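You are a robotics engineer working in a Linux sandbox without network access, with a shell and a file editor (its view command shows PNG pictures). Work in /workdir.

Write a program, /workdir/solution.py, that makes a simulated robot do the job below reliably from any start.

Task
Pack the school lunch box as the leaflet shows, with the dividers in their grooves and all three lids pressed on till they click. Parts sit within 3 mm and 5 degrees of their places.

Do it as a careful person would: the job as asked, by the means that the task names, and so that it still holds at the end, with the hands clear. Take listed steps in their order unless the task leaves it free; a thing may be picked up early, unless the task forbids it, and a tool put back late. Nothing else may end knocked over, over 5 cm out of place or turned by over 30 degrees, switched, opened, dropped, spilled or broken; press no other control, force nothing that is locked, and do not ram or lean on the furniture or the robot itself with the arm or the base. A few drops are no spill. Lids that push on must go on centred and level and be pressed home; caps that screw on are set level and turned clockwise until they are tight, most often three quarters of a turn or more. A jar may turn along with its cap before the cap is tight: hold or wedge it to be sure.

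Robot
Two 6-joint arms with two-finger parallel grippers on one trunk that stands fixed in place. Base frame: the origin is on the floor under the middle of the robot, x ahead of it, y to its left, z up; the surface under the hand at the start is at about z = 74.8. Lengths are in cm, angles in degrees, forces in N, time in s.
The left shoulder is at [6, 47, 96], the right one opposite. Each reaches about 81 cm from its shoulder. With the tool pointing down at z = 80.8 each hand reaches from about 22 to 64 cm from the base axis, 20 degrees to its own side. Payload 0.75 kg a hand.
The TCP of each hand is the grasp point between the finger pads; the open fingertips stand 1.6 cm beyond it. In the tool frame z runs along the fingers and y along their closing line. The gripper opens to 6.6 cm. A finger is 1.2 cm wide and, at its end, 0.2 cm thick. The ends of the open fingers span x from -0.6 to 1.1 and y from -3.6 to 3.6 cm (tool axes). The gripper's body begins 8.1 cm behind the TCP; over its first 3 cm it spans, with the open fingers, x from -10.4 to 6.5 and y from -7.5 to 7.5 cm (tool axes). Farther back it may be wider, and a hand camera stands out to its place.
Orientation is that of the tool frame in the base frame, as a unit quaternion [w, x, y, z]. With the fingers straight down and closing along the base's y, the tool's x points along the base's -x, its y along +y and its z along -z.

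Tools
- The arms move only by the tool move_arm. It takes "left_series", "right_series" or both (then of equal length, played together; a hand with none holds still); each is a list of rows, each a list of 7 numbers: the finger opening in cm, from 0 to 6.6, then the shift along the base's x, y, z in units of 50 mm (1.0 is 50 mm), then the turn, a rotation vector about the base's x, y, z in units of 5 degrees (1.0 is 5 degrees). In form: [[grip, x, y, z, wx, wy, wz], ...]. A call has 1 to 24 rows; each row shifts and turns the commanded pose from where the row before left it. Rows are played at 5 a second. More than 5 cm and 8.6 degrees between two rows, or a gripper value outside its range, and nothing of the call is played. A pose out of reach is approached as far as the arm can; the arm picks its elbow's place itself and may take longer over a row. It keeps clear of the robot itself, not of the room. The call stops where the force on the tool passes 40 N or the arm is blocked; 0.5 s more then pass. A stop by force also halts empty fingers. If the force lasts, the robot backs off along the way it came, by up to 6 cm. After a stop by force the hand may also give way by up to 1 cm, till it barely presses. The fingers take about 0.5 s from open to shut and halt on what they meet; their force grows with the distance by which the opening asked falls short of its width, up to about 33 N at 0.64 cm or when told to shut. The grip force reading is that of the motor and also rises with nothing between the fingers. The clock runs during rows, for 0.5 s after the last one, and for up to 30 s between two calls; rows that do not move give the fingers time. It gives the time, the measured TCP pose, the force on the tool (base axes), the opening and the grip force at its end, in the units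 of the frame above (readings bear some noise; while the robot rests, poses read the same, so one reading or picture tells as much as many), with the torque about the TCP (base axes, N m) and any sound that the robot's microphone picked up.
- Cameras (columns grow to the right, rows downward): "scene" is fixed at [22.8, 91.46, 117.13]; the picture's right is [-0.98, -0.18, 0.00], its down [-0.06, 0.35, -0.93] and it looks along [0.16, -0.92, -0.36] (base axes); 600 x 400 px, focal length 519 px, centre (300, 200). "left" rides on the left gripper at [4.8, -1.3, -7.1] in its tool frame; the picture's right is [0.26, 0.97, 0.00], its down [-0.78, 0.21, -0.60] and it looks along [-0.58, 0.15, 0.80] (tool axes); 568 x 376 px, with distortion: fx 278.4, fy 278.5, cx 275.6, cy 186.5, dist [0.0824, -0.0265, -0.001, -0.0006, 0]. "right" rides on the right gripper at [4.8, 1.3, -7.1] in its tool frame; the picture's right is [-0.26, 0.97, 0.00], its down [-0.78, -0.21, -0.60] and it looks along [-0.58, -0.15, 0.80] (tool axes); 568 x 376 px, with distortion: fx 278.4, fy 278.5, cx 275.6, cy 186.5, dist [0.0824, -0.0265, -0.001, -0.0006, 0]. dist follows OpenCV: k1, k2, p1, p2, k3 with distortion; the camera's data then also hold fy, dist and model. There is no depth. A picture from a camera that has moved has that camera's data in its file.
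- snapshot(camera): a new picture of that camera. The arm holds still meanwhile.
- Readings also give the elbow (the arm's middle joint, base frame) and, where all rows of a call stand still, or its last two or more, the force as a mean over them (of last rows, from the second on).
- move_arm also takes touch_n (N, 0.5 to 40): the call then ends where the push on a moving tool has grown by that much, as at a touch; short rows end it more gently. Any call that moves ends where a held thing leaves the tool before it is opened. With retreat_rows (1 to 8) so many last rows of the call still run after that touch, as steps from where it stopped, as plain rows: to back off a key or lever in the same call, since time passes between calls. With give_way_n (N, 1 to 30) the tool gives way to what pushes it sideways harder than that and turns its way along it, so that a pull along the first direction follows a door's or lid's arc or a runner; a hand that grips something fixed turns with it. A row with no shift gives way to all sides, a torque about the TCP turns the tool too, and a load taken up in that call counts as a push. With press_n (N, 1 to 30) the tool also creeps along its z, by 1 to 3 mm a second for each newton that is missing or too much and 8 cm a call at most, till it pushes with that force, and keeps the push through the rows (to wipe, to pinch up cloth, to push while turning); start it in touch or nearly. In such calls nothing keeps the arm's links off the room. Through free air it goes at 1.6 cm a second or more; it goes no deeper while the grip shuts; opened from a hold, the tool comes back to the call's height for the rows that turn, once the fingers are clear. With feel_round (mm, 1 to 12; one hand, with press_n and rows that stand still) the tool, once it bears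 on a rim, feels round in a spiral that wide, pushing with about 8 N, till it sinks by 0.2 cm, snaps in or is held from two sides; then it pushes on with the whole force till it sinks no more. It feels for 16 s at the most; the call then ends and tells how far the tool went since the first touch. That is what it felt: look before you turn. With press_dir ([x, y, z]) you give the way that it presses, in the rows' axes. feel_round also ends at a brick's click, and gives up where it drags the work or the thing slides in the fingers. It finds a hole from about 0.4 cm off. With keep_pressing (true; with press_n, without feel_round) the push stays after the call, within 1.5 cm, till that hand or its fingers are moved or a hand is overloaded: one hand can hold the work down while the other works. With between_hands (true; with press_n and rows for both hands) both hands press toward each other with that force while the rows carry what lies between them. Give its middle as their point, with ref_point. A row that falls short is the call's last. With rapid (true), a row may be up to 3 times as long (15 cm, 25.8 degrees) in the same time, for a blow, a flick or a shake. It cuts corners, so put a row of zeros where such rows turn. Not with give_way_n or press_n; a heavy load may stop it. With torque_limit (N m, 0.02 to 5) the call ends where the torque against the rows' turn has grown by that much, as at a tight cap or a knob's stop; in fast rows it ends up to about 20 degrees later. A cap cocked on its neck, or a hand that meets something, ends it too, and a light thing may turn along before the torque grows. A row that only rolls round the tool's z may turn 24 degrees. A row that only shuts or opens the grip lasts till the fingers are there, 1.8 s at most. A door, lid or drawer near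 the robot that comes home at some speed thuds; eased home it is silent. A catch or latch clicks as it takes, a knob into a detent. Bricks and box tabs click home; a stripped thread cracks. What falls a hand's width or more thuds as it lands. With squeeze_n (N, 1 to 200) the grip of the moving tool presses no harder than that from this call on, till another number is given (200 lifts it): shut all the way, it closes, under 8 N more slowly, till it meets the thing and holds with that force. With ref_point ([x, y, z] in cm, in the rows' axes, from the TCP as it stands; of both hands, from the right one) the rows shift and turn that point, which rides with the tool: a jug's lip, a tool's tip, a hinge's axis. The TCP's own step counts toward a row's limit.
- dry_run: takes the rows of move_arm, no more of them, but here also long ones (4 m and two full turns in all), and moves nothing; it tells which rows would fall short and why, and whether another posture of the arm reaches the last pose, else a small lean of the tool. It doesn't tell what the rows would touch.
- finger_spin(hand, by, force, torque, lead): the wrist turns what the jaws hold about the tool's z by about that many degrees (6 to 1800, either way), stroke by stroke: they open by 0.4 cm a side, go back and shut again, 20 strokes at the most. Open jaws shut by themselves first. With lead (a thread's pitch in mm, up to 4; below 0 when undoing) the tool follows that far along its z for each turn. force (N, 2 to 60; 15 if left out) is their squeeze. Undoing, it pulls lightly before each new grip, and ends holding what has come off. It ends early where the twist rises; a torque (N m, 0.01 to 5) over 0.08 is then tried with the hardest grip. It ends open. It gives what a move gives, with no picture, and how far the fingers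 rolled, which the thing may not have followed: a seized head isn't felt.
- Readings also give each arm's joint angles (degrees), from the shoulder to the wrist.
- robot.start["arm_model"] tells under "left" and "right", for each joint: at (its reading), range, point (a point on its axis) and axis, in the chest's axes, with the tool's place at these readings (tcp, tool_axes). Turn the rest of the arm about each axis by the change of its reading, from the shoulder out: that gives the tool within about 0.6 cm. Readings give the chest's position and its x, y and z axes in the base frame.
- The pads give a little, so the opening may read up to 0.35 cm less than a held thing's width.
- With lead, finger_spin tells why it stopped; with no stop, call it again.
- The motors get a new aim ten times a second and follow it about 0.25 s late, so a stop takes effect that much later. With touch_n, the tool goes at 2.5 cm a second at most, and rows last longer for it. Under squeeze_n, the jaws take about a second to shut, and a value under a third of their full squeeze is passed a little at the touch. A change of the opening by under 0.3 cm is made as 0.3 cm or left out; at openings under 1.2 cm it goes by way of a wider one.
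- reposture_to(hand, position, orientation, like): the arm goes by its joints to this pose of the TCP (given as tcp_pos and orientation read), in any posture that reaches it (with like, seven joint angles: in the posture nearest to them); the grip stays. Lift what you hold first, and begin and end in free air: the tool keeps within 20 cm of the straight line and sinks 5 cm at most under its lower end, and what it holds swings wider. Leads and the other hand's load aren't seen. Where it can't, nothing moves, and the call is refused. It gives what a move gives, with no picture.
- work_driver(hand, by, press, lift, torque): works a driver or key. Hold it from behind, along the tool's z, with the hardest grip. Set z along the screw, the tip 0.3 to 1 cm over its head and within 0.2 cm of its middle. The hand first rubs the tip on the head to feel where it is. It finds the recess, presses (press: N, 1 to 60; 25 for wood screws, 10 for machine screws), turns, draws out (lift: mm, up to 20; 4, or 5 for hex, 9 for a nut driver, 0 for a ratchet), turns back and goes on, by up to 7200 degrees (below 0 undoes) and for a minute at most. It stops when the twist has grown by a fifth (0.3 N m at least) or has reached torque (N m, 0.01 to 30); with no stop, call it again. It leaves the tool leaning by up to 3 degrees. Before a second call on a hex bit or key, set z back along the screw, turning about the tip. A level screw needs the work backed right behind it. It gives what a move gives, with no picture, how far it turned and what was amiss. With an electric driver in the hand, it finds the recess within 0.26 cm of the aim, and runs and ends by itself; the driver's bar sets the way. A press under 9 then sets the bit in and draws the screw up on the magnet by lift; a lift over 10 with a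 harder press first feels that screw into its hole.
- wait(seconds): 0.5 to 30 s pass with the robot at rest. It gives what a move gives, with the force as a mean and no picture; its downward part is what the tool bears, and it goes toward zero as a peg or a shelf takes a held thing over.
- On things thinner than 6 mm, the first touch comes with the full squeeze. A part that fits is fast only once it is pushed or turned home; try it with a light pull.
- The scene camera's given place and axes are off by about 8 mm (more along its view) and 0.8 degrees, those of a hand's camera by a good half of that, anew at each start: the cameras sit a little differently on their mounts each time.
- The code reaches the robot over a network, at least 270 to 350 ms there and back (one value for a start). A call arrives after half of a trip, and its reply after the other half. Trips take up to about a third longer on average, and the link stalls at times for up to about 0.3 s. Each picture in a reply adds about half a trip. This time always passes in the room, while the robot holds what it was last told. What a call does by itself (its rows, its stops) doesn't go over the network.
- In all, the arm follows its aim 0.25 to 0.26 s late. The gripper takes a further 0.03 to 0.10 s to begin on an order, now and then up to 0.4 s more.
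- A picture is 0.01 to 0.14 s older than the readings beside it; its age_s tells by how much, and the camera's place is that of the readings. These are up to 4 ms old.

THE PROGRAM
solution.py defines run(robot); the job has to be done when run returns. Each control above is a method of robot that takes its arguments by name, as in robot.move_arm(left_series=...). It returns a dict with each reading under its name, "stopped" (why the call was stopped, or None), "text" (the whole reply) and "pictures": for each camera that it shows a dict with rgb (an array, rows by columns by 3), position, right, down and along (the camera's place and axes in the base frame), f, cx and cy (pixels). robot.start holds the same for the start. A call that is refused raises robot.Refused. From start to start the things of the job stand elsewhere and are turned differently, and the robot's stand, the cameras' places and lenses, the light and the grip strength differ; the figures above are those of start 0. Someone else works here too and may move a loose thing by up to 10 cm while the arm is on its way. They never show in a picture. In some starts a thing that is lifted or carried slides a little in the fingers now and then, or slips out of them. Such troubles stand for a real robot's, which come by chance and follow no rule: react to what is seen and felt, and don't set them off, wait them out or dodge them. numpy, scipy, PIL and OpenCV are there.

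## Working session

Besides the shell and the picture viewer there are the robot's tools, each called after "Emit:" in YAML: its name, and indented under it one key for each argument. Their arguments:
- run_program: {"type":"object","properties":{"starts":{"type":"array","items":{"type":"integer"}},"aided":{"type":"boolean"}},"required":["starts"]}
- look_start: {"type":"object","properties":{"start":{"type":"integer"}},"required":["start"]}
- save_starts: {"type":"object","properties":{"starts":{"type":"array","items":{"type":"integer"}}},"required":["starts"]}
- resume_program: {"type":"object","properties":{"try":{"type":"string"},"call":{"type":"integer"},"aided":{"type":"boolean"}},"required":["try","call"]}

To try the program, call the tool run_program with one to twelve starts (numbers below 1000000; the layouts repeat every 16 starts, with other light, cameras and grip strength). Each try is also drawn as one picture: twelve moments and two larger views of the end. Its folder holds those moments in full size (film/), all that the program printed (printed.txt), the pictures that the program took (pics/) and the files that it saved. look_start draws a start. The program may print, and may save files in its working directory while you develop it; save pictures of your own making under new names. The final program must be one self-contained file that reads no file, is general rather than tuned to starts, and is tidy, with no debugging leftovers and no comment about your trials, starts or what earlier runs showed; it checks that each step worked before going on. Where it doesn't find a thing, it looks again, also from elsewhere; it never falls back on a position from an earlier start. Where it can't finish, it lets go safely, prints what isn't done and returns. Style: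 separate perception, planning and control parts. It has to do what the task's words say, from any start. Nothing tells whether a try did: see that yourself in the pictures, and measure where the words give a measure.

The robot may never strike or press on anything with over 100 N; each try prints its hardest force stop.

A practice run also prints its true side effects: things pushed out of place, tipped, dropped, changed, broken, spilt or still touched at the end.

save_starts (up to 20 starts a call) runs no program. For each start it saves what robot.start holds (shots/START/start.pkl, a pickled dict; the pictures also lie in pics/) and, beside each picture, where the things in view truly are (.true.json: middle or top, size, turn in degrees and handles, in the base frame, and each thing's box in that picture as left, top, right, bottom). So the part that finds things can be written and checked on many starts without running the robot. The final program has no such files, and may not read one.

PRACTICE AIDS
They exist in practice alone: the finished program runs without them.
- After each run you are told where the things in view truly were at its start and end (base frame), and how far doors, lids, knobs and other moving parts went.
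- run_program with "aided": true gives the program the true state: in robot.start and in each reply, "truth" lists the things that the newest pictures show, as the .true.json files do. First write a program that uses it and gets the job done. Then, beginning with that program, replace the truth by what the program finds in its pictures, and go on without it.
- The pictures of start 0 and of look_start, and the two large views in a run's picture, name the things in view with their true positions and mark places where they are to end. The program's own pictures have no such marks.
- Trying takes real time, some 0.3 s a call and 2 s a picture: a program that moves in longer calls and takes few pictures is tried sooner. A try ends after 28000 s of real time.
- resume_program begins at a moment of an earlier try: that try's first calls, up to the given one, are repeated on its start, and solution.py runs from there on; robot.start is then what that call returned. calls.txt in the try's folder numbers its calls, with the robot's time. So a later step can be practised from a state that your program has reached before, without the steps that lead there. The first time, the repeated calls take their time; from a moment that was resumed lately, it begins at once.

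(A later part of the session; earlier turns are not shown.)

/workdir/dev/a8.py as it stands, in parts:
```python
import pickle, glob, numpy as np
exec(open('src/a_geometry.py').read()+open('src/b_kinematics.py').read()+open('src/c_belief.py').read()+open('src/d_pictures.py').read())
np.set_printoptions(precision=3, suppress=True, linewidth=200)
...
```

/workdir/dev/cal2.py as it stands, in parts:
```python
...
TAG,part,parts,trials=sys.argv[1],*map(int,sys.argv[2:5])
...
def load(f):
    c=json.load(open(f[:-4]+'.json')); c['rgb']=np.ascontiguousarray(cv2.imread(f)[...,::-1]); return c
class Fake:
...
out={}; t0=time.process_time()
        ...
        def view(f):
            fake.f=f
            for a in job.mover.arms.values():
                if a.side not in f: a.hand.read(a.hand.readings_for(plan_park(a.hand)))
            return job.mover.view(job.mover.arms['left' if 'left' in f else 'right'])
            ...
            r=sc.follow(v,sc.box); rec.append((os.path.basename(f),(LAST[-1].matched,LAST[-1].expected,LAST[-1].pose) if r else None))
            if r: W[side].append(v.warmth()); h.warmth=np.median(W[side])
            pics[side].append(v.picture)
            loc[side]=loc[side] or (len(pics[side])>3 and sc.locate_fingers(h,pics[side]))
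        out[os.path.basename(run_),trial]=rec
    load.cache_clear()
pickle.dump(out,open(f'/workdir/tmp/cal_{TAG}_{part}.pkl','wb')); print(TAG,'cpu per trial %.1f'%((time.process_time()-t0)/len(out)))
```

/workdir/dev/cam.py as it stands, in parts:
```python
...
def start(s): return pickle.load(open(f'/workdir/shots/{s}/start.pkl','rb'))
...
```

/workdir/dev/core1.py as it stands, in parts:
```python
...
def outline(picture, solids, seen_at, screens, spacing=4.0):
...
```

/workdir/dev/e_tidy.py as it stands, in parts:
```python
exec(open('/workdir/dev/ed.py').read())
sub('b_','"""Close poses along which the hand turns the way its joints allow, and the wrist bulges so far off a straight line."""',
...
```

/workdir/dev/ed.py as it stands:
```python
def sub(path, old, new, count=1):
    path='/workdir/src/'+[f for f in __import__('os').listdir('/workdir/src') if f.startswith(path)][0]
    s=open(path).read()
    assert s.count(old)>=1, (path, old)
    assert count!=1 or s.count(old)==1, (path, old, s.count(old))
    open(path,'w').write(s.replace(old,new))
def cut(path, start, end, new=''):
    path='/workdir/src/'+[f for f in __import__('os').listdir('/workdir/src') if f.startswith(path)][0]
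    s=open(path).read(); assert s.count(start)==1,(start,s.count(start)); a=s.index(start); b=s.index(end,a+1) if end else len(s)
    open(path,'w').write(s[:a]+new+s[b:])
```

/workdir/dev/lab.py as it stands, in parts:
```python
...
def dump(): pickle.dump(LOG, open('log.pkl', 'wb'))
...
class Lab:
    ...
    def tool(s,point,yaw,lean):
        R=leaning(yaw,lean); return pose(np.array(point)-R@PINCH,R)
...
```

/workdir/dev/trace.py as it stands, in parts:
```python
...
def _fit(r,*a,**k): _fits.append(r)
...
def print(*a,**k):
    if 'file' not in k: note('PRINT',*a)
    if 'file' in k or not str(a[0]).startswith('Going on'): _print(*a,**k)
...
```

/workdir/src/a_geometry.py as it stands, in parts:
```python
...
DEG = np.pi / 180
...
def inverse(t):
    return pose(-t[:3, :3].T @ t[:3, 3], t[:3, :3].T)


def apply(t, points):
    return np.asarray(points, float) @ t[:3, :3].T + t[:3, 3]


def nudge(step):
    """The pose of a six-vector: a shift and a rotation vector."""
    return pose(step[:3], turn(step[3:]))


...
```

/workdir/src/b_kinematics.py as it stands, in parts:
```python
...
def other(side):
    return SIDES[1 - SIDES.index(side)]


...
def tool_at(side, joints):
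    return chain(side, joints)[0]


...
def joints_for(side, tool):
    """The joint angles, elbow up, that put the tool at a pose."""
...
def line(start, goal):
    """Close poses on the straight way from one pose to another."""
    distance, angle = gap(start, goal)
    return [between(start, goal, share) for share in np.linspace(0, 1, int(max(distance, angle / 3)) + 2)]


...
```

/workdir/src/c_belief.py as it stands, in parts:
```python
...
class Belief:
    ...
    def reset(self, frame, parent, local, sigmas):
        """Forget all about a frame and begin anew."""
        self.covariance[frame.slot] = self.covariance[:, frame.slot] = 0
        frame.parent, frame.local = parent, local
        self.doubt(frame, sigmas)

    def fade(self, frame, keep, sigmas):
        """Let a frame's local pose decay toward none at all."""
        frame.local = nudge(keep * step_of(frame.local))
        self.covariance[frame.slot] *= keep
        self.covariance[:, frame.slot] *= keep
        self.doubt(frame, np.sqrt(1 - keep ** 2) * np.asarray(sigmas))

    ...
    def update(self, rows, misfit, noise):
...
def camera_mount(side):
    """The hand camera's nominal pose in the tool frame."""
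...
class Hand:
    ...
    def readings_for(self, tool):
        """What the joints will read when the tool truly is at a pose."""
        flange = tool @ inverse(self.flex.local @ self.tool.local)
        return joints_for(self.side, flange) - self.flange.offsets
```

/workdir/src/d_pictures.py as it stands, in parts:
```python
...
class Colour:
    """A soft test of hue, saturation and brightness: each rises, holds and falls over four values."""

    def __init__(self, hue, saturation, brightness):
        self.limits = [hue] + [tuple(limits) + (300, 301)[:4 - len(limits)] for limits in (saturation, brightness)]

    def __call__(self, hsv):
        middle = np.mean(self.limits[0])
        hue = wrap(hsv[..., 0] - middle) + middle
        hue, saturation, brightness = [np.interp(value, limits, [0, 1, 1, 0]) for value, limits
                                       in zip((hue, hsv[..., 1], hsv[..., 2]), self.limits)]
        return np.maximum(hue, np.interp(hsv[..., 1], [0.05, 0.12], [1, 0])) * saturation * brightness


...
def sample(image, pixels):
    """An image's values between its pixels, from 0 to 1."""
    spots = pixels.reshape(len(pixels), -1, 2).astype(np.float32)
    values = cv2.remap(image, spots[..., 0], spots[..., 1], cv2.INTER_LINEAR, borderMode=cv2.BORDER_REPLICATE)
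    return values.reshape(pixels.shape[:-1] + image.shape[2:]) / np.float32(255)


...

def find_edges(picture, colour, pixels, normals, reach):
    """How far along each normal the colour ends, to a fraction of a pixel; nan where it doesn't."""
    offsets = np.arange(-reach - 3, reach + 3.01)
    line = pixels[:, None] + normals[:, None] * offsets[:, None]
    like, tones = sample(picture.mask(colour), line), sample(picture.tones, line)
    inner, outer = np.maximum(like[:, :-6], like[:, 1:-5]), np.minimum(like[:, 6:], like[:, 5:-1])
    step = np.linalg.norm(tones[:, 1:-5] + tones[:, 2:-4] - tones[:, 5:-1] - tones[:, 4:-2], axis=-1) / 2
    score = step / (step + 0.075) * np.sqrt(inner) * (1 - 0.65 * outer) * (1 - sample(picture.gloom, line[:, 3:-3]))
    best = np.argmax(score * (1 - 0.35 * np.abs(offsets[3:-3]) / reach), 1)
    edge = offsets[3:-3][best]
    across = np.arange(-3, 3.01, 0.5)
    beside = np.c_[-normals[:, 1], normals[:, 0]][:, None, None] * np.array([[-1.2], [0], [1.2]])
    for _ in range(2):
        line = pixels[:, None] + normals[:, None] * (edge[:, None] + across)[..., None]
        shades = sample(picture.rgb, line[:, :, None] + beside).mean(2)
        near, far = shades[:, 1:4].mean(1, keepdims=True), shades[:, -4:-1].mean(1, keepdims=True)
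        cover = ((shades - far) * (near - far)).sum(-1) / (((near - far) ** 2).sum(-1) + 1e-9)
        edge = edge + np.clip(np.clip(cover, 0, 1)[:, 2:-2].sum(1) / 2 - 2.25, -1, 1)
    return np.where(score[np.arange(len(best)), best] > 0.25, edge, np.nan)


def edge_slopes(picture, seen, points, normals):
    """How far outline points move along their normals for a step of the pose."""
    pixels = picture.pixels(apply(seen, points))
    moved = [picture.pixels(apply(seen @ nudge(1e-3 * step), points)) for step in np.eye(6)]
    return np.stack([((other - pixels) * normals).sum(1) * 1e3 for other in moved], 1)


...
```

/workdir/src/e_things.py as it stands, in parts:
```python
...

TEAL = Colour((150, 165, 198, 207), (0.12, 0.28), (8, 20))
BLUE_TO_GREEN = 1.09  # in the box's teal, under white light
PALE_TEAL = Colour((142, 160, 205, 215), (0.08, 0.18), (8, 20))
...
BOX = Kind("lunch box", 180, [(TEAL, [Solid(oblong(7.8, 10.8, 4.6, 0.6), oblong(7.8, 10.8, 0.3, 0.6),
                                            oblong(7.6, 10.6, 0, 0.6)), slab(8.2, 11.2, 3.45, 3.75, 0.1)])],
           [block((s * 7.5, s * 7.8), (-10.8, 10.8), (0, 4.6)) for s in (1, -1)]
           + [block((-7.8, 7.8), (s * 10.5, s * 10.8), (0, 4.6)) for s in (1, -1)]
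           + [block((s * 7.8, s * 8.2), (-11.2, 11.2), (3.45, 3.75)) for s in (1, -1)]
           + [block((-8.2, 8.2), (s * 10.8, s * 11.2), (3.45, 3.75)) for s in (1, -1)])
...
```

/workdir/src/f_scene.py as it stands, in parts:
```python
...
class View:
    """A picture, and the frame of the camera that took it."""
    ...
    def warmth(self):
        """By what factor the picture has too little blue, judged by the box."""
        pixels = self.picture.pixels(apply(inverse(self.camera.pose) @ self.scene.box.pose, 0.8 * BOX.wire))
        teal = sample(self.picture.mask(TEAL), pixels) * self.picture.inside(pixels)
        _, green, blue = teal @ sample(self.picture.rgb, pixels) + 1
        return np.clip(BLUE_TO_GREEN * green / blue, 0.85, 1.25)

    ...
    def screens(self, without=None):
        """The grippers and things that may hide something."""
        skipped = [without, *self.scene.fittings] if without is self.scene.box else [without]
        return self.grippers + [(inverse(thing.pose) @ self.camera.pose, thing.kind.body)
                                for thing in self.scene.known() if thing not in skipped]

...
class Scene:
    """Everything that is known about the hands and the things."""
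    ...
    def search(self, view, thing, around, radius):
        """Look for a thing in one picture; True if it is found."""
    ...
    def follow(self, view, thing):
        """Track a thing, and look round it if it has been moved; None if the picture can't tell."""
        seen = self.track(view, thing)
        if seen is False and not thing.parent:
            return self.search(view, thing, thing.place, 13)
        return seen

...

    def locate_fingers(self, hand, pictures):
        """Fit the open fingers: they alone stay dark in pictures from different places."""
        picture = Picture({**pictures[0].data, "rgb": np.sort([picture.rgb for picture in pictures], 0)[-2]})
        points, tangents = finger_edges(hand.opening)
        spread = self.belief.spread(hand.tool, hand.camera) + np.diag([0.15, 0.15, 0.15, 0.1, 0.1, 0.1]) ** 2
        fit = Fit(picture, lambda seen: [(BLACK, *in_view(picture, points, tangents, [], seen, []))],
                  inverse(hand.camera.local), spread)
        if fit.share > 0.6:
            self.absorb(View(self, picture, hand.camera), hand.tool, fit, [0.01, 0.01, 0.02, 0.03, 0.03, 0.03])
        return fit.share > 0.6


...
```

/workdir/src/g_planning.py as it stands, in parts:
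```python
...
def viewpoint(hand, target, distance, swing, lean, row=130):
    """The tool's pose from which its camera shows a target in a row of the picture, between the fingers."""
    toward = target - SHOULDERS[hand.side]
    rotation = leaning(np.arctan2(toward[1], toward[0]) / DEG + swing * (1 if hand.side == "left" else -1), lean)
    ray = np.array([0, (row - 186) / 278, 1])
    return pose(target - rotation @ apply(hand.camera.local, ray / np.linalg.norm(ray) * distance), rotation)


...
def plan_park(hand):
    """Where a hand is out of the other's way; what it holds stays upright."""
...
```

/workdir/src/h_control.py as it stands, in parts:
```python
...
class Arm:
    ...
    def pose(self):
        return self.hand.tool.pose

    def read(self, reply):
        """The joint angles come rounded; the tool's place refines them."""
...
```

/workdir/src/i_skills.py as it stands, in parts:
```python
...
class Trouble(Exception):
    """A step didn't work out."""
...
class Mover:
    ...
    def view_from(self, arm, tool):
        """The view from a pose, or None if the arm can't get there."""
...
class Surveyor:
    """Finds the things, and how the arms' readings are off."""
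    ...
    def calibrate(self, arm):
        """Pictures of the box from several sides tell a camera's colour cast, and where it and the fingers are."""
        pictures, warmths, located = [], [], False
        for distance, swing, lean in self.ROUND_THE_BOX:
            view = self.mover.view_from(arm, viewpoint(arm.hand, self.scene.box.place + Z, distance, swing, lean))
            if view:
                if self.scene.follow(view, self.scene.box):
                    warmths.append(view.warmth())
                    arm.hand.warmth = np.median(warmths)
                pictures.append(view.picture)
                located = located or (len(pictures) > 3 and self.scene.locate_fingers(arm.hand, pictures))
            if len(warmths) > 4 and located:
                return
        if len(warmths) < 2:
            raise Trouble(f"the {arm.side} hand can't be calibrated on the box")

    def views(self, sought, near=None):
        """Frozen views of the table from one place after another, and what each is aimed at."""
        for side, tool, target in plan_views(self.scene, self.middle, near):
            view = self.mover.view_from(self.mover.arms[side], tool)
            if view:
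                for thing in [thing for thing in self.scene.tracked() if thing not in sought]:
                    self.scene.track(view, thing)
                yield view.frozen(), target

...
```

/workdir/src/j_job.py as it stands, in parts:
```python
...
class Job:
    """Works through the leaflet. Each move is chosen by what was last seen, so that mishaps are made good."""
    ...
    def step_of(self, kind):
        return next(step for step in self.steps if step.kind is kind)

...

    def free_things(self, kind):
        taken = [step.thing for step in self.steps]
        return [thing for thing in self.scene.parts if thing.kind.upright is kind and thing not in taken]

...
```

View /workdir/tmp/amb.png

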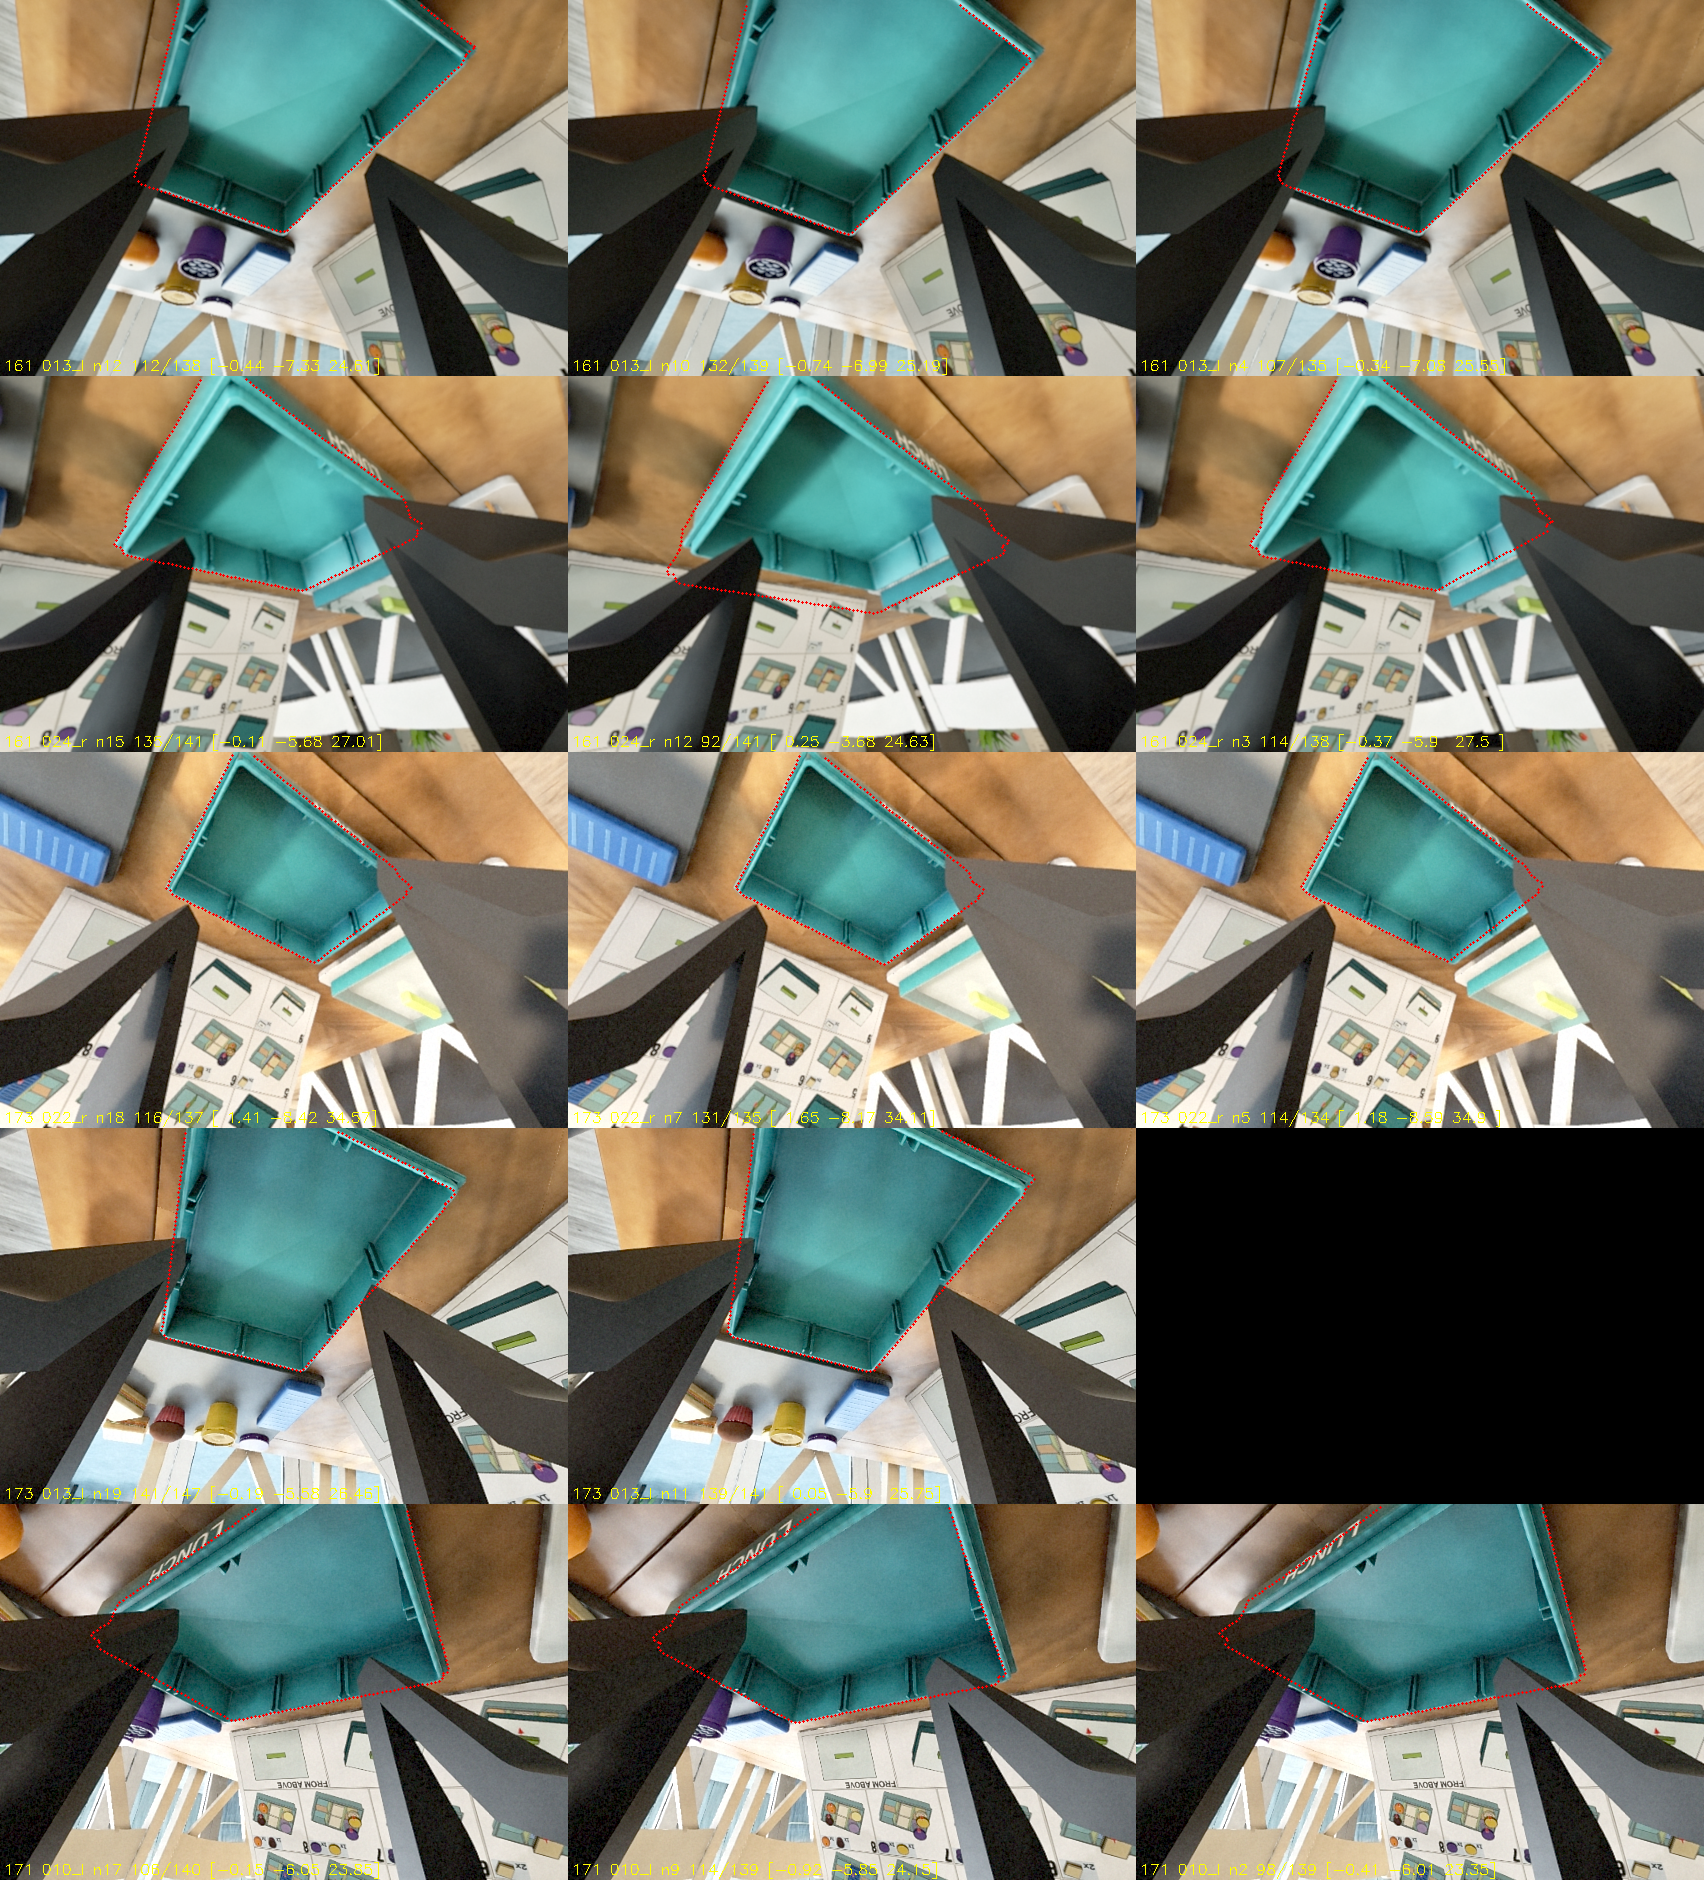

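```bash
cd /workdir && rm tmp/cal_*.pkl && python - <<'E'
s=open('dev/cal2.py').read()
s=s.replace("rec=[]\n","rec=[]; reads=[]\n",1)
s=s.replace("            if r: W[side]","            reads.append((h,h.flange.readings))\n            if r: W[side]")
s=s.replace("out[os.path.basename(run_),trial]=rec","out[os.path.basename(run_),trial]=(rec,[inverse(tool_at(h.side,q+h.flange.offsets)@h.tool.local@h.camera.local)@sc.box.pose for h,q in reads])")
open('dev/cal2.py','w').write(s)
E
cat > dev/cal3.py <<'E'
import sys,glob,pickle,numpy as np,collections
D={}
for f in glob.glob('/workdir/tmp/cal_*_*.pkl'): D.setdefault(f.split('_')[-2],{}).update(pickle.load(open(f,'rb')))
P=collections.defaultdict(list)
for tag,d in D.items():
    for (run,t),(rec,fin) in d.items():
        if tag!='old':
            for (n,_),p in zip(rec,fin): P[run,n].append(p[:3,3])
REF={k:np.median(v,0) for k,v in P.items()}
for tag in sys.argv[1:]:
    E={k:max(np.linalg.norm(p[:3,3]-REF[k[0],n]) for (n,_),p in zip(*v)) for k,v in D[tag].items()}
    e=np.array(list(E.values())); fits=[r for v in D[tag].values() for _,r in v[0]]
    worst=collections.Counter(k[0][:3]+k[0][9:] for k,x in E.items() if x>.4)
    print(tag,'trials',len(e),'median %.2f p90 %.2f max %.2f'%(np.median(e),np.percentile(e,90),e.max()),'>.4:',(e>.4).sum(),'>.8:',(e>.8).sum(),'none',fits.count(None),'share %.3f'%np.mean([r[0]/r[1] for r in fits if r]),worst.most_common(6))
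E
cat > dev/hk_ms.py <<'E'
V=os.environ['V']; STRICT=float(os.environ.get('STRICT',.65))
_s=open('/workdir/src/d_pictures.py').read(); _s=_s[_s.index('def find_edges'):_s.index('def edge_slopes')]
exec(_s.replace('0.65 * outer','(STRICT if colour is TEAL else .65) * outer'))
def scatter(spread):
    levers=np.array([1,1,1]+[BOX.radius*DEG*.7]*3)
    values,vectors=np.linalg.eigh(spread*np.outer(levers,levers))
    sig=np.sqrt(values)
    if V=='n': return []
    if V=='a': return [k*s*v/levers for s,v in zip(sig,vectors.T) if s>.25 for k in (1.3,-1.3)]
    if V=='b': return [k*s*v/levers for s,v in zip(sig,vectors.T) if s>.25 for k in (1,-1,2.2,-2.2)]
    if V=='c': return [k*max(1.5*s,1.0)*v/levers for s,v in zip(sig[3:],vectors.T[3:]) for k in (1,-1)] if sig[-1]>.25 else []
_track=Scene.track; _fit=View.fit
def track(self,view,thing):
    first=[True]
    def fit(kind,guess,spread,screens):
        f=_fit(view,kind,guess,spread,screens)
        if first and first.pop() and f.share<.93 and thing is self.box:
            f=max([f]+[_fit(view,kind,guess@nudge(s),spread/3,screens) for s in scatter(spread)],key=lambda f:f.matched*f.share)
        return f
    view.fit=fit
    try: return _track(self,view,thing)
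    finally: del view.fit
Scene.track=track
E
(python dev/cal2.py old 0 1 8 > tmp/a.txt 2>&1 & V=n STRICT=.92 HOOK=dev/hk_ms.py python dev/cal2.py s 0 1 8 > tmp/c.txt 2>&1; wait); cat tmp/a.txt tmp/c.txt; python dev/cal3.py old s
```

```text
old cpu per trial 1.7
s cpu per trial 1.7
old trials 208 median 0.05 p90 0.63 max 2.93 >.4: 42 >.8: 15 none 36 share 0.917 [('027177', 8), ('026161', 6), ('025144', 5), ('025153', 5), ('027161', 4), ('027173', 4)]
s trials 208 median 0.05 p90 0.36 max 2.92 >.4: 19 >.8: 9 none 38 share 0.916 [('026161', 5), ('025144', 2), ('025146', 2), ('027173', 2), ('027175', 2), ('025145', 1)]
```

```bash
cd /workdir && (V=a STRICT=.92 HOOK=dev/hk_ms.py python dev/cal2.py sa 0 1 8 > tmp/a.txt 2>&1 & V=c STRICT=.92 HOOK=dev/hk_ms.py python dev/cal2.py sc 0 1 8 > tmp/c.txt 2>&1; wait); cat tmp/a.txt tmp/c.txt; python dev/cal3.py old s sa sc
```

```text
sa cpu per trial 2.0
sc cpu per trial 2.1
old trials 208 median 0.09 p90 0.77 max 3.17 >.4: 48 >.8: 17 none 36 share 0.917 [('025153', 8), ('026161', 8), ('027177', 8), ('025144', 5), ('027161', 4), ('027173', 4)]
s trials 208 median 0.08 p90 0.65 max 3.00 >.4: 30 >.8: 13 none 38 share 0.916 [('025153', 8), ('026161', 8), ('025144', 2), ('025146', 2), ('027173', 2), ('027175', 2)]
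sa trials 208 median 0.05 p90 0.46 max 2.94 >.4: 25 >.8: 3 none 23 share 0.922 [('026161', 6), ('027173', 5), ('025153', 3), ('027177', 3), ('025144', 2), ('027175', 2)]
sc trials 208 median 0.08 p90 0.45 max 2.87 >.4: 26 >.8: 2 none 15 share 0.922 [('026161', 7), ('027173', 7), ('027177', 4), ('025153', 3), ('025144', 1), ('025145', 1)]
```

```bash
cd /workdir && python - <<'E'
s=open('dev/cal2.py').read()
s=s.replace("reads.append((h,h.flange.readings))","reads.append((h,h.flange.readings)); views.append(v)").replace("rec=[]; reads=[]","rec=[]; reads=[]; views=[]")
s=s.replace("        out[os.path.basename(run_),trial]=","""        if 'second' in globals(): second(sc,reads,views)
        chk=[]
        for (h,q),v in zip(reads,views):
            h.flange.readings=q; h.flex.local=np.eye(4)
            f=v.fit(BOX,sc.box.pose,np.diag([.1,.1,.1,.3,.3,.3])**2,v.screens(sc.box)); chk.append((f.matched,f.expected,np.linalg.norm(step_of(inverse(v.camera.pose@f.pose)@sc.box.pose)*[1,1,1,.2,.2,.2])))
        CHK[os.path.basename(run_),trial]=chk
        out[os.path.basename(run_),trial]=""").replace("out={};","out={}; CHK={};").replace("pickle.dump(out,","pickle.dump(CHK,open(f'/workdir/tmp/chk_{TAG}.{part}','wb')); pickle.dump(out,")
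open('dev/cal2.py','w').write(s)
E
cat >> dev/cal3.py <<'E'
    C={}
    for f in glob.glob(f'/workdir/tmp/chk_{tag}.*'): C.update(pickle.load(open(f,'rb')))
    if C:
        sh={k:np.array([m/max(e,1) for m,e,_ in v]) for k,v in C.items()}; mv={k:np.array([d for _,_,d in v]) for k,v in C.items()}
        print('  mean final share %.4f'%np.mean(list(sh.values())),' mean move %.3f'%np.mean(list(mv.values())))
        if len(sys.argv)==2:
            for k in sorted(C,key=lambda k:sh[k].mean())[:40]: print(k,'err %.2f'%E[k],'share %.2f'%sh[k].mean(),np.round(np.sort(sh[k])[:3],2),'move',np.round(np.sort(mv[k])[-3:],2))
E
rm tmp/cal_sc_0.pkl; (V=c STRICT=.92 HOOK=dev/hk_ms.py python dev/cal2.py sc 0 2 8 > tmp/a.txt 2>&1 & V=c STRICT=.92 HOOK=dev/hk_ms.py python dev/cal2.py sc 1 2 8 > tmp/c.txt 2>&1; wait); cat tmp/a.txt tmp/c.txt; python dev/cal3.py sc
```

```text
sc cpu per trial 2.0
sc cpu per trial 2.0
sc trials 208 median 0.08 p90 0.45 max 2.87 >.4: 26 >.8: 2 none 15 share 0.922 [('027173', 7), ('026161', 7), ('027177', 4), ('025153', 3), ('025144', 1), ('025154', 1)]
  mean final share 0.9039  mean move 0.103
('026_start161', 7) err 2.87 share 0.42 [0.08 0.11 0.2 ] move [0.45 0.51 0.52]
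('027_start173', 7) err 0.76 share 0.59 [0.19 0.32 0.37] move [0.31 0.35 0.42]
('027_start173', 0) err 0.74 share 0.62 [0.11 0.23 0.34] move [0.16 0.24 0.37]
('027_start173', 1) err 0.61 share 0.62 [0.21 0.24 0.3 ] move [0.22 0.25 0.32]
('027_start173', 4) err 0.47 share 0.63 [0.35 0.38 0.4 ] move [0.32 0.34 0.35]
('027_start173', 3) err 0.61 share 0.66 [0.14 0.22 0.29] move [0.26 0.27 0.51]
('025_start153', 3) err 0.64 share 0.74 [0.3  0.51 0.6 ] move [0.42 0.46 0.5 ]
('026_start161', 6) err 0.66 share 0.74 [0.26 0.55 0.68] move [0.47 0.54 0.59]
('026_start161', 5) err 0.55 share 0.77 [0.22 0.56 0.7 ] move [0.48 0.52 0.61]
('027_start177', 4) err 0.75 share 0.77 [0.46 0.55 0.59] move [0.4  0.41 0.48]
('027_start173', 6) err 0.13 share 0.78 [0.61 0.65 0.76] move [0.38 0.4  0.51]
('027_start177', 7) err 0.62 share 0.78 [0.43 0.61 0.7 ] move [0.44 0.45 0.52]
('027_start177', 0) err 0.48 share 0.79 [0.48 0.62 0.75] move [0.23 0.3  0.34]
('026_start161', 0) err 0.43 share 0.80 [0.55 0.55 0.68] move [0.4  0.44 0.49]
('027_start177', 1) err 0.10 share 0.80 [0.47 0.59 0.76] move [0.16 0.18 0.18]
('026_start161', 1) err 0.40 share 0.81 [0.51 0.67 0.72] move [0.21 0.29 0.31]
('027_start171', 3) err 0.59 share 0.81 [0.4  0.73 0.74] move [0.11 0.15 0.19]
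('026_start161', 4) err 0.45 share 0.82 [0.58 0.61 0.74] move [0.39 0.42 0.53]
('025_start144', 4) err 0.66 share 0.82 [0.64 0.69 0.72] move [0.27 0.33 0.37]
('027_start173', 2) err 0.58 share 0.82 [0.61 0.77 0.77] move [0.3  0.3  0.32]
('026_start161', 3) err 0.42 share 0.82 [0.54 0.64 0.72] move [0.18 0.18 0.25]
('027_start177', 5) err 0.23 share 0.82 [0.59 0.71 0.78] move [0.16 0.21 0.21]
('027_start177', 3) err 0.18 share 0.82 [0.54 0.73 0.8 ] move [0.19 0.19 0.25]
('026_start161', 2) err 0.40 share 0.82 [0.63 0.67 0.71] move [0.17 0.19 0.2 ]
('027_start161', 0) err 0.23 share 0.83 [0.6  0.61 0.76] move [0.24 0.28 0.29]
('027_start177', 2) err 0.82 share 0.83 [0.64 0.67 0.72] move [0.17 0.24 0.47]
('027_start177', 6) err 0.22 share 0.83 [0.52 0.73 0.81] move [0.16 0.24 0.32]
('027_start161', 4) err 0.21 share 0.83 [0.59 0.67 0.74] move [0.26 0.28 0.29]
('027_start173', 5) err 0.42 share 0.84 [0.63 0.71 0.77] move [0.25 0.27 0.33]
('027_start161', 3) err 0.13 share 0.84 [0.59 0.69 0.76] move [0.18 0.2  0.24]
('027_start161', 5) err 0.11 share 0.84 [0.57 0.69 0.76] move [0.17 0.19 0.2 ]
('027_start161', 7) err 0.11 share 0.84 [0.63 0.66 0.78] move [0.19 0.19 0.27]
('025_start144', 5) err 0.11 share 0.85 [0.66 0.72 0.77] move [0.2  0.25 0.3 ]
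('025_start144', 3) err 0.11 share 0.85 [0.65 0.72 0.78] move [0.22 0.22 0.25]
('025_start153', 1) err 0.44 share 0.85 [0.55 0.7  0.74] move [0.18 0.2  0.2 ]
('027_start161', 1) err 0.14 share 0.85 [0.6  0.71 0.77] move [0.16 0.17 0.26]
('027_start161', 6) err 0.12 share 0.85 [0.6  0.71 0.76] move [0.17 0.18 0.27]
('027_start170', 0) err 0.30 share 0.85 [0.53 0.74 0.8 ] move [0.16 0.18 0.19]
('027_start161', 2) err 0.21 share 0.85 [0.61 0.63 0.77] move [0.17 0.18 0.18]
('025_start144', 7) err 0.02 share 0.85 [0.61 0.71 0.79] move [0.21 0.22 0.22]
```

```bash
cd /workdir && cat dev/ed.py && cat > dev/e_cal.py <<'E'
exec(open('/workdir/dev/ed.py').read())
sub('c_belief','''    def fade(self, frame''','''    def save(self):
        return self.covariance.copy(), [dict(vars(frame)) for frame in self.frames]

    def restore(self, saved):
        self.covariance = saved[0].copy()
        for frame, state in zip(self.frames, saved[1]):
            vars(frame).update(state)

    def fade(self, frame''')
sub('d_pictures','''    """A soft test of hue, saturation and brightness: each rises, holds and falls over four values."""

    def __init__(self, hue, saturation, brightness):
''','''    """A soft test of hue, saturation and brightness: each rises, holds and falls over four values.

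    A thing of a lone colour is seldom seen against that colour, so an edge within it is no outline."""

    def __init__(self, hue, saturation, brightness, lone=False):
        self.lone = lone
''')
sub('d_pictures','''    score = step / (step + 0.075) * np.sqrt(inner) * (1 - 0.65 * outer) * (1 - sample(picture.gloom, line[:, 3:-3]))
''','''    ending = np.sqrt(inner) * (1 - (0.92 if getattr(colour, "lone", False) else 0.65) * outer)
    score = step / (step + 0.075) * ending * (1 - sample(picture.gloom, line[:, 3:-3]))
''')
sub('e_things','(0.12, 0.28), (8, 20))\nBLUE_TO','(0.12, 0.28), (8, 20), lone=True)\nBLUE_TO')
sub('f_scene','''    def locate_fingers(self, hand, pictures):''','''    def agreement(self, hand, shots):
        """What share of the box's outline is where it is believed to be in a hand's shots: (joint readings, view)."""
        shares, spread = [], np.diag([0.1, 0.1, 0.1, 0.3, 0.3, 0.3]) ** 2
        for readings, view in shots:
            hand.read(readings)
            hand.flex.local = np.eye(4)
            shares.append(view.fit(BOX, self.box.pose, spread, view.screens(self.box)).share)
        return np.mean(shares)

    def take_in(self, hand, shots, before):
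        """Add a hand's shots of the box to a saved belief; gives their agreement.

        One that is misread while little is known misleads the later ones, so the best of several orders counts."""
        outcomes = []
        for first in range(len(shots)):
            self.belief.restore(before)
            for readings, view in shots[first:] + shots[:first]:
                hand.read(readings)
                self.follow(view, self.box)
            outcomes.append((self.agreement(hand, shots), self.belief.save()))
        agreement, best = max(outcomes, key=lambda outcome: outcome[0])
        self.belief.restore(best)
        return agreement

    def locate_fingers(self, hand, pictures):''')
cut('i_skills','        pictures, warmths, located = [], [], False','    def views(self','''        scene, hand = self.scene, arm.hand
        before, shots, warmths, agreement = scene.belief.save(), [], [], 0
        for distance, swing, lean in self.ROUND_THE_BOX:
            view = self.mover.view_from(arm, viewpoint(hand, scene.box.place + Z, distance, swing, lean))
            if view is None:
                continue
            shots.append((hand.flange.readings, view))
            if scene.follow(view, scene.box):
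                warmths.append(view.warmth())
                hand.warmth = np.median(warmths)
            if len(shots) > 4:
                agreement = scene.take_in(hand, shots, before)
                if scene.locate_fingers(hand, [view.picture for _, view in shots]) and agreement > 0.8:
                    return
        if agreement < 0.5:
            raise Trouble(f"the {arm.side} hand can't be calibrated on the box")

''')
E
cat dev/ed.py >/dev/null
```

```text
def sub(path, old, new, count=1):
    path='/workdir/src/'+[f for f in __import__('os').listdir('/workdir/src') if f.startswith(path)][0]
    s=open(path).read()
    assert s.count(old)>=1, (path, old)
    assert count!=1 or s.count(old)==1, (path, old, s.count(old))
    open(path,'w').write(s.replace(old,new))
def cut(path, start, end, new=''):
    path='/workdir/src/'+[f for f in __import__('os').listdir('/workdir/src') if f.startswith(path)][0]
    s=open(path).read(); assert s.count(start)==1,(start,s.count(start)); a=s.index(start); b=s.index(end,a+1) if end else len(s)
    open(path,'w').write(s[:a]+new+s[b:])
```

```bash
cd /workdir && diff -rq src backup/src_k; python dev/e_cal.py && cat > dev/cal5.py <<'E'
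"""The real Surveyor.calibrate on recorded pictures under random initial errors. usage: cal5.py TAG part parts trials"""
import sys,os,glob,json,pickle,time
for f in sorted(glob.glob(os.environ.get('SRC','/workdir/src')+'/*.py')): exec(compile(open(f).read(),f,'exec'))
if os.environ.get('HOOK'): exec(open(os.environ['HOOK']).read())
TAG,part,parts,trials=sys.argv[1],*map(int,sys.argv[2:5])
runs=sorted(glob.glob('/workdir/runs/02[5-7]_start*'))[part::parts]
@functools.lru_cache(None)
def load(f):
    c=json.load(open(f[:-4]+'.json')); c['rgb']=np.ascontiguousarray(cv2.imread(f)[...,::-1]); return c
class Fake:
    Refused=KeyError; start=pickle.load(open('/workdir/shots/161/start.pkl','rb')); f=None
    def snapshot(s,camera): return {'pictures':{camera:load(s.f)},'text':''}
out={}; CHK={}; t0=time.process_time()
for run_ in runs:
    files=sorted(glob.glob(f'{run_}/pics/*.png'),key=lambda f:int(os.path.basename(f).split('_')[0]))[3:]
    for trial in range(trials):
        rng=np.random.default_rng(trial)
        fake=Fake(); job=Job(fake); sc=job.scene; reads=[]; views=[]; names=[]
        for a in job.mover.arms.values():
            a.mounts=[np.zeros(6)]*10
            a.hand.flange.offsets=rng.normal(0,0.45,6)*[0.9,0.7,0.7,2.5,2.0,4.0]
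            a.hand.read(a.hand.readings_for(plan_park(a.hand)))
        def view(f):
            fake.f=f
            for a in job.mover.arms.values():
                if a.side not in f: a.hand.read(a.hand.readings_for(plan_park(a.hand)))
            return job.mover.view(job.mover.arms['left' if 'left' in f else 'right'])
        k=0; blank=sc.belief.save()
        while k<4 and not sc.search(view(files[k]),sc.box,np.array([46,0]),35): k+=1
        if k==4: continue
        if os.environ.get('DROP1'):
            at=sc.box.pose; sc.belief.restore(blank); sc.belief.reset(sc.box,None,at,Scene.FLAT*[2,2,1,1,1,.6]); sc.box.sightings=1
        todo=files[k+1:k+11]+(files[11:12] if run_.endswith('026_start161') else [])
        def view_from(arm,tool):
            if not todo or arm.side not in todo[0]: return None
            names.append(os.path.basename(todo[0])); v=view(todo.pop(0)); views.append(v); reads.append((arm.hand,arm.hand.flange.readings)); return v
        job.mover.view_from=view_from; first='left' if 'left' in todo[0] else 'right'
        for side in (first,other(first)):
            try: job.surveyor.calibrate(job.mover.arms[side])
            except Trouble as t: print(run_,trial,t)
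            while todo and side in todo[0]: view_from(job.mover.arms[side],None)
        chk=[]
        for (h,q),v in list(zip(reads,views))[:10]:
            h.flange.readings=q; h.flex.local=np.eye(4)
            f=v.fit(BOX,sc.box.pose,np.diag([.1,.1,.1,.3,.3,.3])**2,v.screens(sc.box)); chk.append((f.matched,f.expected,np.linalg.norm(step_of(inverse(v.camera.pose@f.pose)@sc.box.pose)*[1,1,1,.2,.2,.2])))
        CHK[os.path.basename(run_),trial]=chk
        out[os.path.basename(run_),trial]=([(n,(1,1)) for n in names[:10]],[inverse(tool_at(h.side,q+h.flange.offsets)@h.tool.local@h.camera.local)@sc.box.pose for h,q in reads[:10]])
    load.cache_clear()
pickle.dump(CHK,open(f'/workdir/tmp/chk_{TAG}.{part}','wb')); pickle.dump(out,open(f'/workdir/tmp/cal_{TAG}_{part}.pkl','wb')); print(TAG,'cpu per trial %.1f'%((time.process_time()-t0)/len(out)))
E
(python dev/cal5.py ord 0 2 8 > tmp/a.txt 2>&1 & python dev/cal5.py ord 1 2 8 > tmp/c.txt 2>&1; wait); cat tmp/a.txt tmp/c.txt; python dev/cal3.py ord | head -24
```

```text
ord cpu per trial 4.0
ord cpu per trial 4.1
ord trials 208 median 0.14 p90 0.56 max 1.32 >.4: 33 >.8: 11 none 0 share 1.000 [('025144', 8), ('027177', 8), ('027161', 6), ('026161', 4), ('027173', 3), ('025146', 1)]
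  mean final share 0.9096  mean move 0.104
('025_start146', 1) err 1.32 share 0.58 [0.06 0.08 0.11] move [0.17 0.22 0.33]
('025_start153', 3) err 0.35 share 0.66 [0.23 0.28 0.32] move [0.2  0.3  0.32]
('025_start157', 3) err 0.96 share 0.76 [0.36 0.54 0.57] move [0.31 0.32 0.37]
('027_start161', 3) err 0.63 share 0.77 [0.43 0.57 0.65] move [0.29 0.33 0.43]
('025_start153', 4) err 0.13 share 0.77 [0.43 0.58 0.61] move [0.31 0.42 0.44]
('027_start173', 3) err 0.13 share 0.78 [0.55 0.62 0.74] move [0.37 0.38 0.43]
('027_start161', 5) err 0.60 share 0.78 [0.5  0.57 0.57] move [0.31 0.34 0.47]
('025_start153', 0) err 0.14 share 0.78 [0.42 0.6  0.6 ] move [0.3  0.39 0.41]
('025_start153', 2) err 0.16 share 0.79 [0.53 0.57 0.6 ] move [0.21 0.28 0.34]
('025_start153', 7) err 0.13 share 0.79 [0.48 0.62 0.62] move [0.25 0.32 0.42]
('027_start161', 4) err 0.54 share 0.79 [0.53 0.61 0.7 ] move [0.28 0.38 0.43]
('027_start173', 0) err 0.19 share 0.79 [0.6  0.68 0.69] move [0.35 0.4  0.45]
('027_start173', 7) err 0.17 share 0.79 [0.6  0.68 0.7 ] move [0.32 0.36 0.39]
('025_start153', 1) err 0.18 share 0.79 [0.5  0.58 0.58] move [0.27 0.35 0.51]
('027_start173', 4) err 0.12 share 0.79 [0.61 0.68 0.73] move [0.33 0.36 0.44]
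('027_start173', 5) err 0.12 share 0.79 [0.6  0.68 0.78] move [0.36 0.39 0.42]
('025_start153', 5) err 0.27 share 0.80 [0.43 0.58 0.66] move [0.46 0.51 0.53]
('025_start153', 6) err 0.12 share 0.80 [0.47 0.6  0.62] move [0.26 0.36 0.4 ]
('026_start161', 3) err 0.43 share 0.81 [0.62 0.63 0.71] move [0.22 0.34 0.35]
('027_start161', 1) err 0.59 share 0.81 [0.59 0.63 0.72] move [0.32 0.4  0.53]
('026_start161', 7) err 0.34 share 0.81 [0.6  0.62 0.74] move [0.26 0.33 0.34]
('026_start161', 4) err 0.39 share 0.81 [0.59 0.6  0.74] move [0.38 0.39 0.47]
```

```bash
cd /workdir && python - <<'E'
for n in ('cal2','cal5'):
    s=open(f'dev/{n}.py').read()
    s=s.replace("'/workdir/runs/02[5-7]_start*'","'/workdir/runs/02[57]_start*'")
    s=s.replace("        CHK[os.path","        CAL[os.path.basename(run_),trial]={k:(h.flange.offsets,h.tool.local@h.camera.local) for k,h in sc.hands.items()}\n        CHK[os.path").replace("CHK={};","CHK={}; CAL={};")
    s=s.replace("pickle.dump(CHK,","pickle.dump(CAL,open(f'/workdir/tmp/off_{TAG}.{part}','wb')); pickle.dump(CHK,")
    open(f'dev/{n}.py','w').write(s)
E
cat > dev/cal6.py <<'E'
import sys,glob,pickle,collections
for f in sorted(glob.glob('/workdir/src/*.py')): exec(compile(open(f).read(),f,'exec'))
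@functools.lru_cache(None)
def late(run_):
    f=open(f'/workdir/runs/{run_}/log.pkls','rb'); L=[]
    try:
        while True: L.append(pickle.load(f))
    except EOFError: pass
    out=[]
    for e in L[len(L)//3::5]:
        c=e['c']; u,_,vt=np.linalg.svd(np.stack([c['right'],c['down'],c['along']],1))
        out.append((e['side'],joints_for(e['side'],pose(c['position'],u@vt)@inverse(camera_mount(e['side']))),apply(e['cam'],Z*18)))
    return out
for tag in sys.argv[1:]:
    C={}; K={}
    for f in glob.glob(f'/workdir/tmp/off_{tag}.*'): C.update(pickle.load(open(f,'rb')))
    for f in glob.glob(f'/workdir/tmp/chk_{tag}.*'): K.update(pickle.load(open(f,'rb')))
    E={}
    for (run_,t),cal in C.items():
        L=late(run_); a=np.array([apply(tool_at(s,q+cal[s][0])@cal[s][1],Z*18) for s,q,_ in L]); b=np.array([p for *_,p in L])
        a-=a.mean(0); b-=b.mean(0); u,_,vt=np.linalg.svd(b.T@a); E[run_,t]=np.sqrt(((a@(u@vt).T-b)**2).sum(1).mean())
    e=np.array(list(E.values())); R=collections.defaultdict(list)
    for (r,t),x in E.items(): R[r[9:]].append(x)
    print(tag,len(e),'mean %.3f p90 %.2f max %.2f'%(e.mean(),np.percentile(e,90),e.max()),'>.6:',(e>.6).sum(),'share %.3f'%np.mean([m/max(x,1) for v in K.values() for m,x,_ in v]))
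    print('    ',' '.join(f'{r}:{np.median(v):.2f}/{max(v):.2f}' for r,v in sorted(R.items())))
E
rm -f tmp/chk_* tmp/cal_*; ls -d runs/02[57]*/log.pkls | wc -l
(SRC=/workdir/backup/src_k python dev/cal2.py old 0 1 6; python dev/cal5.py ord 0 1 6) > tmp/a.txt 2>&1 & (V=c STRICT=.92 HOOK=dev/hk_ms2.py; sed -e '/^_s=open/d' -e '/^exec(_s/d' dev/hk_ms.py > dev/hk_ms2.py; V=c HOOK=dev/hk_ms2.py python dev/cal2.py sc 0 1 6; python dev/cal2.py s 0 1 6) > tmp/c.txt 2>&1; wait; cat tmp/a.txt tmp/c.txt; python dev/cal6.py old s sc ord
```

```text
16
old cpu per trial 1.5
ord cpu per trial 3.8
sc cpu per trial 1.9
s cpu per trial 1.4
old 96 mean 0.220 p90 0.43 max 0.60 >.6: 1 share 0.875
     144:0.31/0.43 145:0.20/0.24 146:0.09/0.53 148:0.12/0.12 150:0.10/0.11 153:0.41/0.51 154:0.13/0.27 157:0.15/0.16 161:0.22/0.45 170:0.20/0.22 171:0.15/0.34 172:0.18/0.45 173:0.39/0.51 174:0.12/0.12 175:0.25/0.60 177:0.21/0.24
s 96 mean 0.214 p90 0.38 max 0.53 >.6: 0 share 0.870
     144:0.32/0.43 145:0.20/0.24 146:0.10/0.53 148:0.12/0.12 150:0.10/0.11 153:0.39/0.43 154:0.13/0.22 157:0.15/0.16 161:0.21/0.24 170:0.20/0.22 171:0.17/0.41 172:0.17/0.28 173:0.29/0.53 174:0.12/0.12 175:0.19/0.29 177:0.38/0.41
sc 96 mean 0.212 p90 0.38 max 0.67 >.6: 1 share 0.887
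     144:0.31/0.41 145:0.22/0.25 146:0.09/0.11 148:0.12/0.12 150:0.10/0.11 153:0.23/0.38 154:0.14/0.22 157:0.15/0.16 161:0.21/0.26 170:0.21/0.23 171:0.16/0.46 172:0.21/0.34 173:0.48/0.67 174:0.11/0.13 175:0.18/0.23 177:0.39/0.45
ord 96 mean 0.172 p90 0.26 max 0.57 >.6: 0 share 0.889
     144:0.17/0.21 145:0.18/0.22 146:0.09/0.57 148:0.10/0.15 150:0.14/0.14 153:0.26/0.35 154:0.14/0.20 157:0.15/0.41 161:0.24/0.27 170:0.14/0.15 171:0.16/0.20 172:0.13/0.30 173:0.24/0.27 174:0.09/0.11 175:0.15/0.18 177:0.20/0.24
```

```bash
cd /workdir; (DROP1=1 python dev/cal5.py ordd 0 1 6 > tmp/a.txt 2>&1 &) ; cat > dev/ghost.py <<'E'
import glob,pickle,re,collections,numpy as np
NAMES={'sandwich':'sandwich quarter','purple pot':'purple snack pot','yellow pot':'yellow snack pot','muffin':'chocolate muffin','box lid':'lunch box lid'}
tot=collections.Counter()
for d in sorted(glob.glob('/workdir/runs/02[3-7]*/log.pkls')):
    f=open(d,'rb'); L=[]
    try:
        while True: L.append(pickle.load(f))
    except EOFError: pass
    F=collections.defaultdict(list)
    for l in open(d.replace('log.pkls','notes.txt')):
        m=re.search(r'#(\d+) [lr] (.*?) False (\d+)/(\d+) v(\S+)',l)
        if m: F[m[2]].append((int(m[1]),int(m[3])/int(m[4])))
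    out=[]
    for name,fs in F.items():
        if name=='lunch box': continue
        runs=[]; 
        for i,sh in fs:
            if i+1>=len(L): continue
            idx=[k for k,t in enumerate(L[i]['things']) if t[0]==name and t[2] and L[i+1]['things'][k][2]<=t[2]]
            if not idx: continue
            tr=L[i]['truth'].get(NAMES.get(name,name)); b=L[i]['truth'].get('teal lunch box')
            if not tr or not b: continue
            g=L[i]['things'][0][1][:2,3]-b[0]['centre'][:2]
            errs=[min(np.linalg.norm(L[i]['things'][k][1][:2,3]-g-t['centre'][:2]) for t in tr) for k in idx]; k=idx[int(np.argmax(errs))]
            inbox=np.abs((np.linalg.inv(L[i]['things'][0][1])@L[i]['things'][k][1])[:2,3]).max()<10.5
            if inbox: continue
            key=(k,L[i]['things'][k][2])
            if runs and runs[-1][0]==key: runs[-1][1].append(round(sh,2))
            else: runs.append((key,[round(sh,2)],max(errs),i))
        for key,shs,e,i in runs:
            tot[e>1.5,min(len(shs),3)]+=1
            if len(shs)>1 or e>1.5: out.append(f'{name}#{i} e{e:.1f} {shs[:5]}')
    print(d[14:26],out)
print('(truly gone, misses in a row):',sorted(tot.items()))
E
python dev/ghost.py
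```

```text
023_start145 []
023_start147 []
023_start150 []
023_start152 []
023_start154 []
023_start155 []
024_start145 []
024_start147 []
024_start150 []
024_start152 []
024_start154 []
024_start156 []
025_start144 []
025_start145 []
025_start146 []
025_start148 []
025_start150 []
025_start153 []
025_start154 []
025_start157 []
027_start161 []
027_start170 []
027_start171 []
027_start172 []
027_start173 ['satsuma#48 e0.2 [0.4, 0.4]']
027_start174 []
027_start175 []
027_start177 ['yellow pot#95 e6.9 [0.0, 0.17, 0.01, 0.2, 0.2]']
(truly gone, misses in a row): [((np.False_, 1), 18), ((np.False_, 2), 1), ((np.True_, 3), 1)]
```

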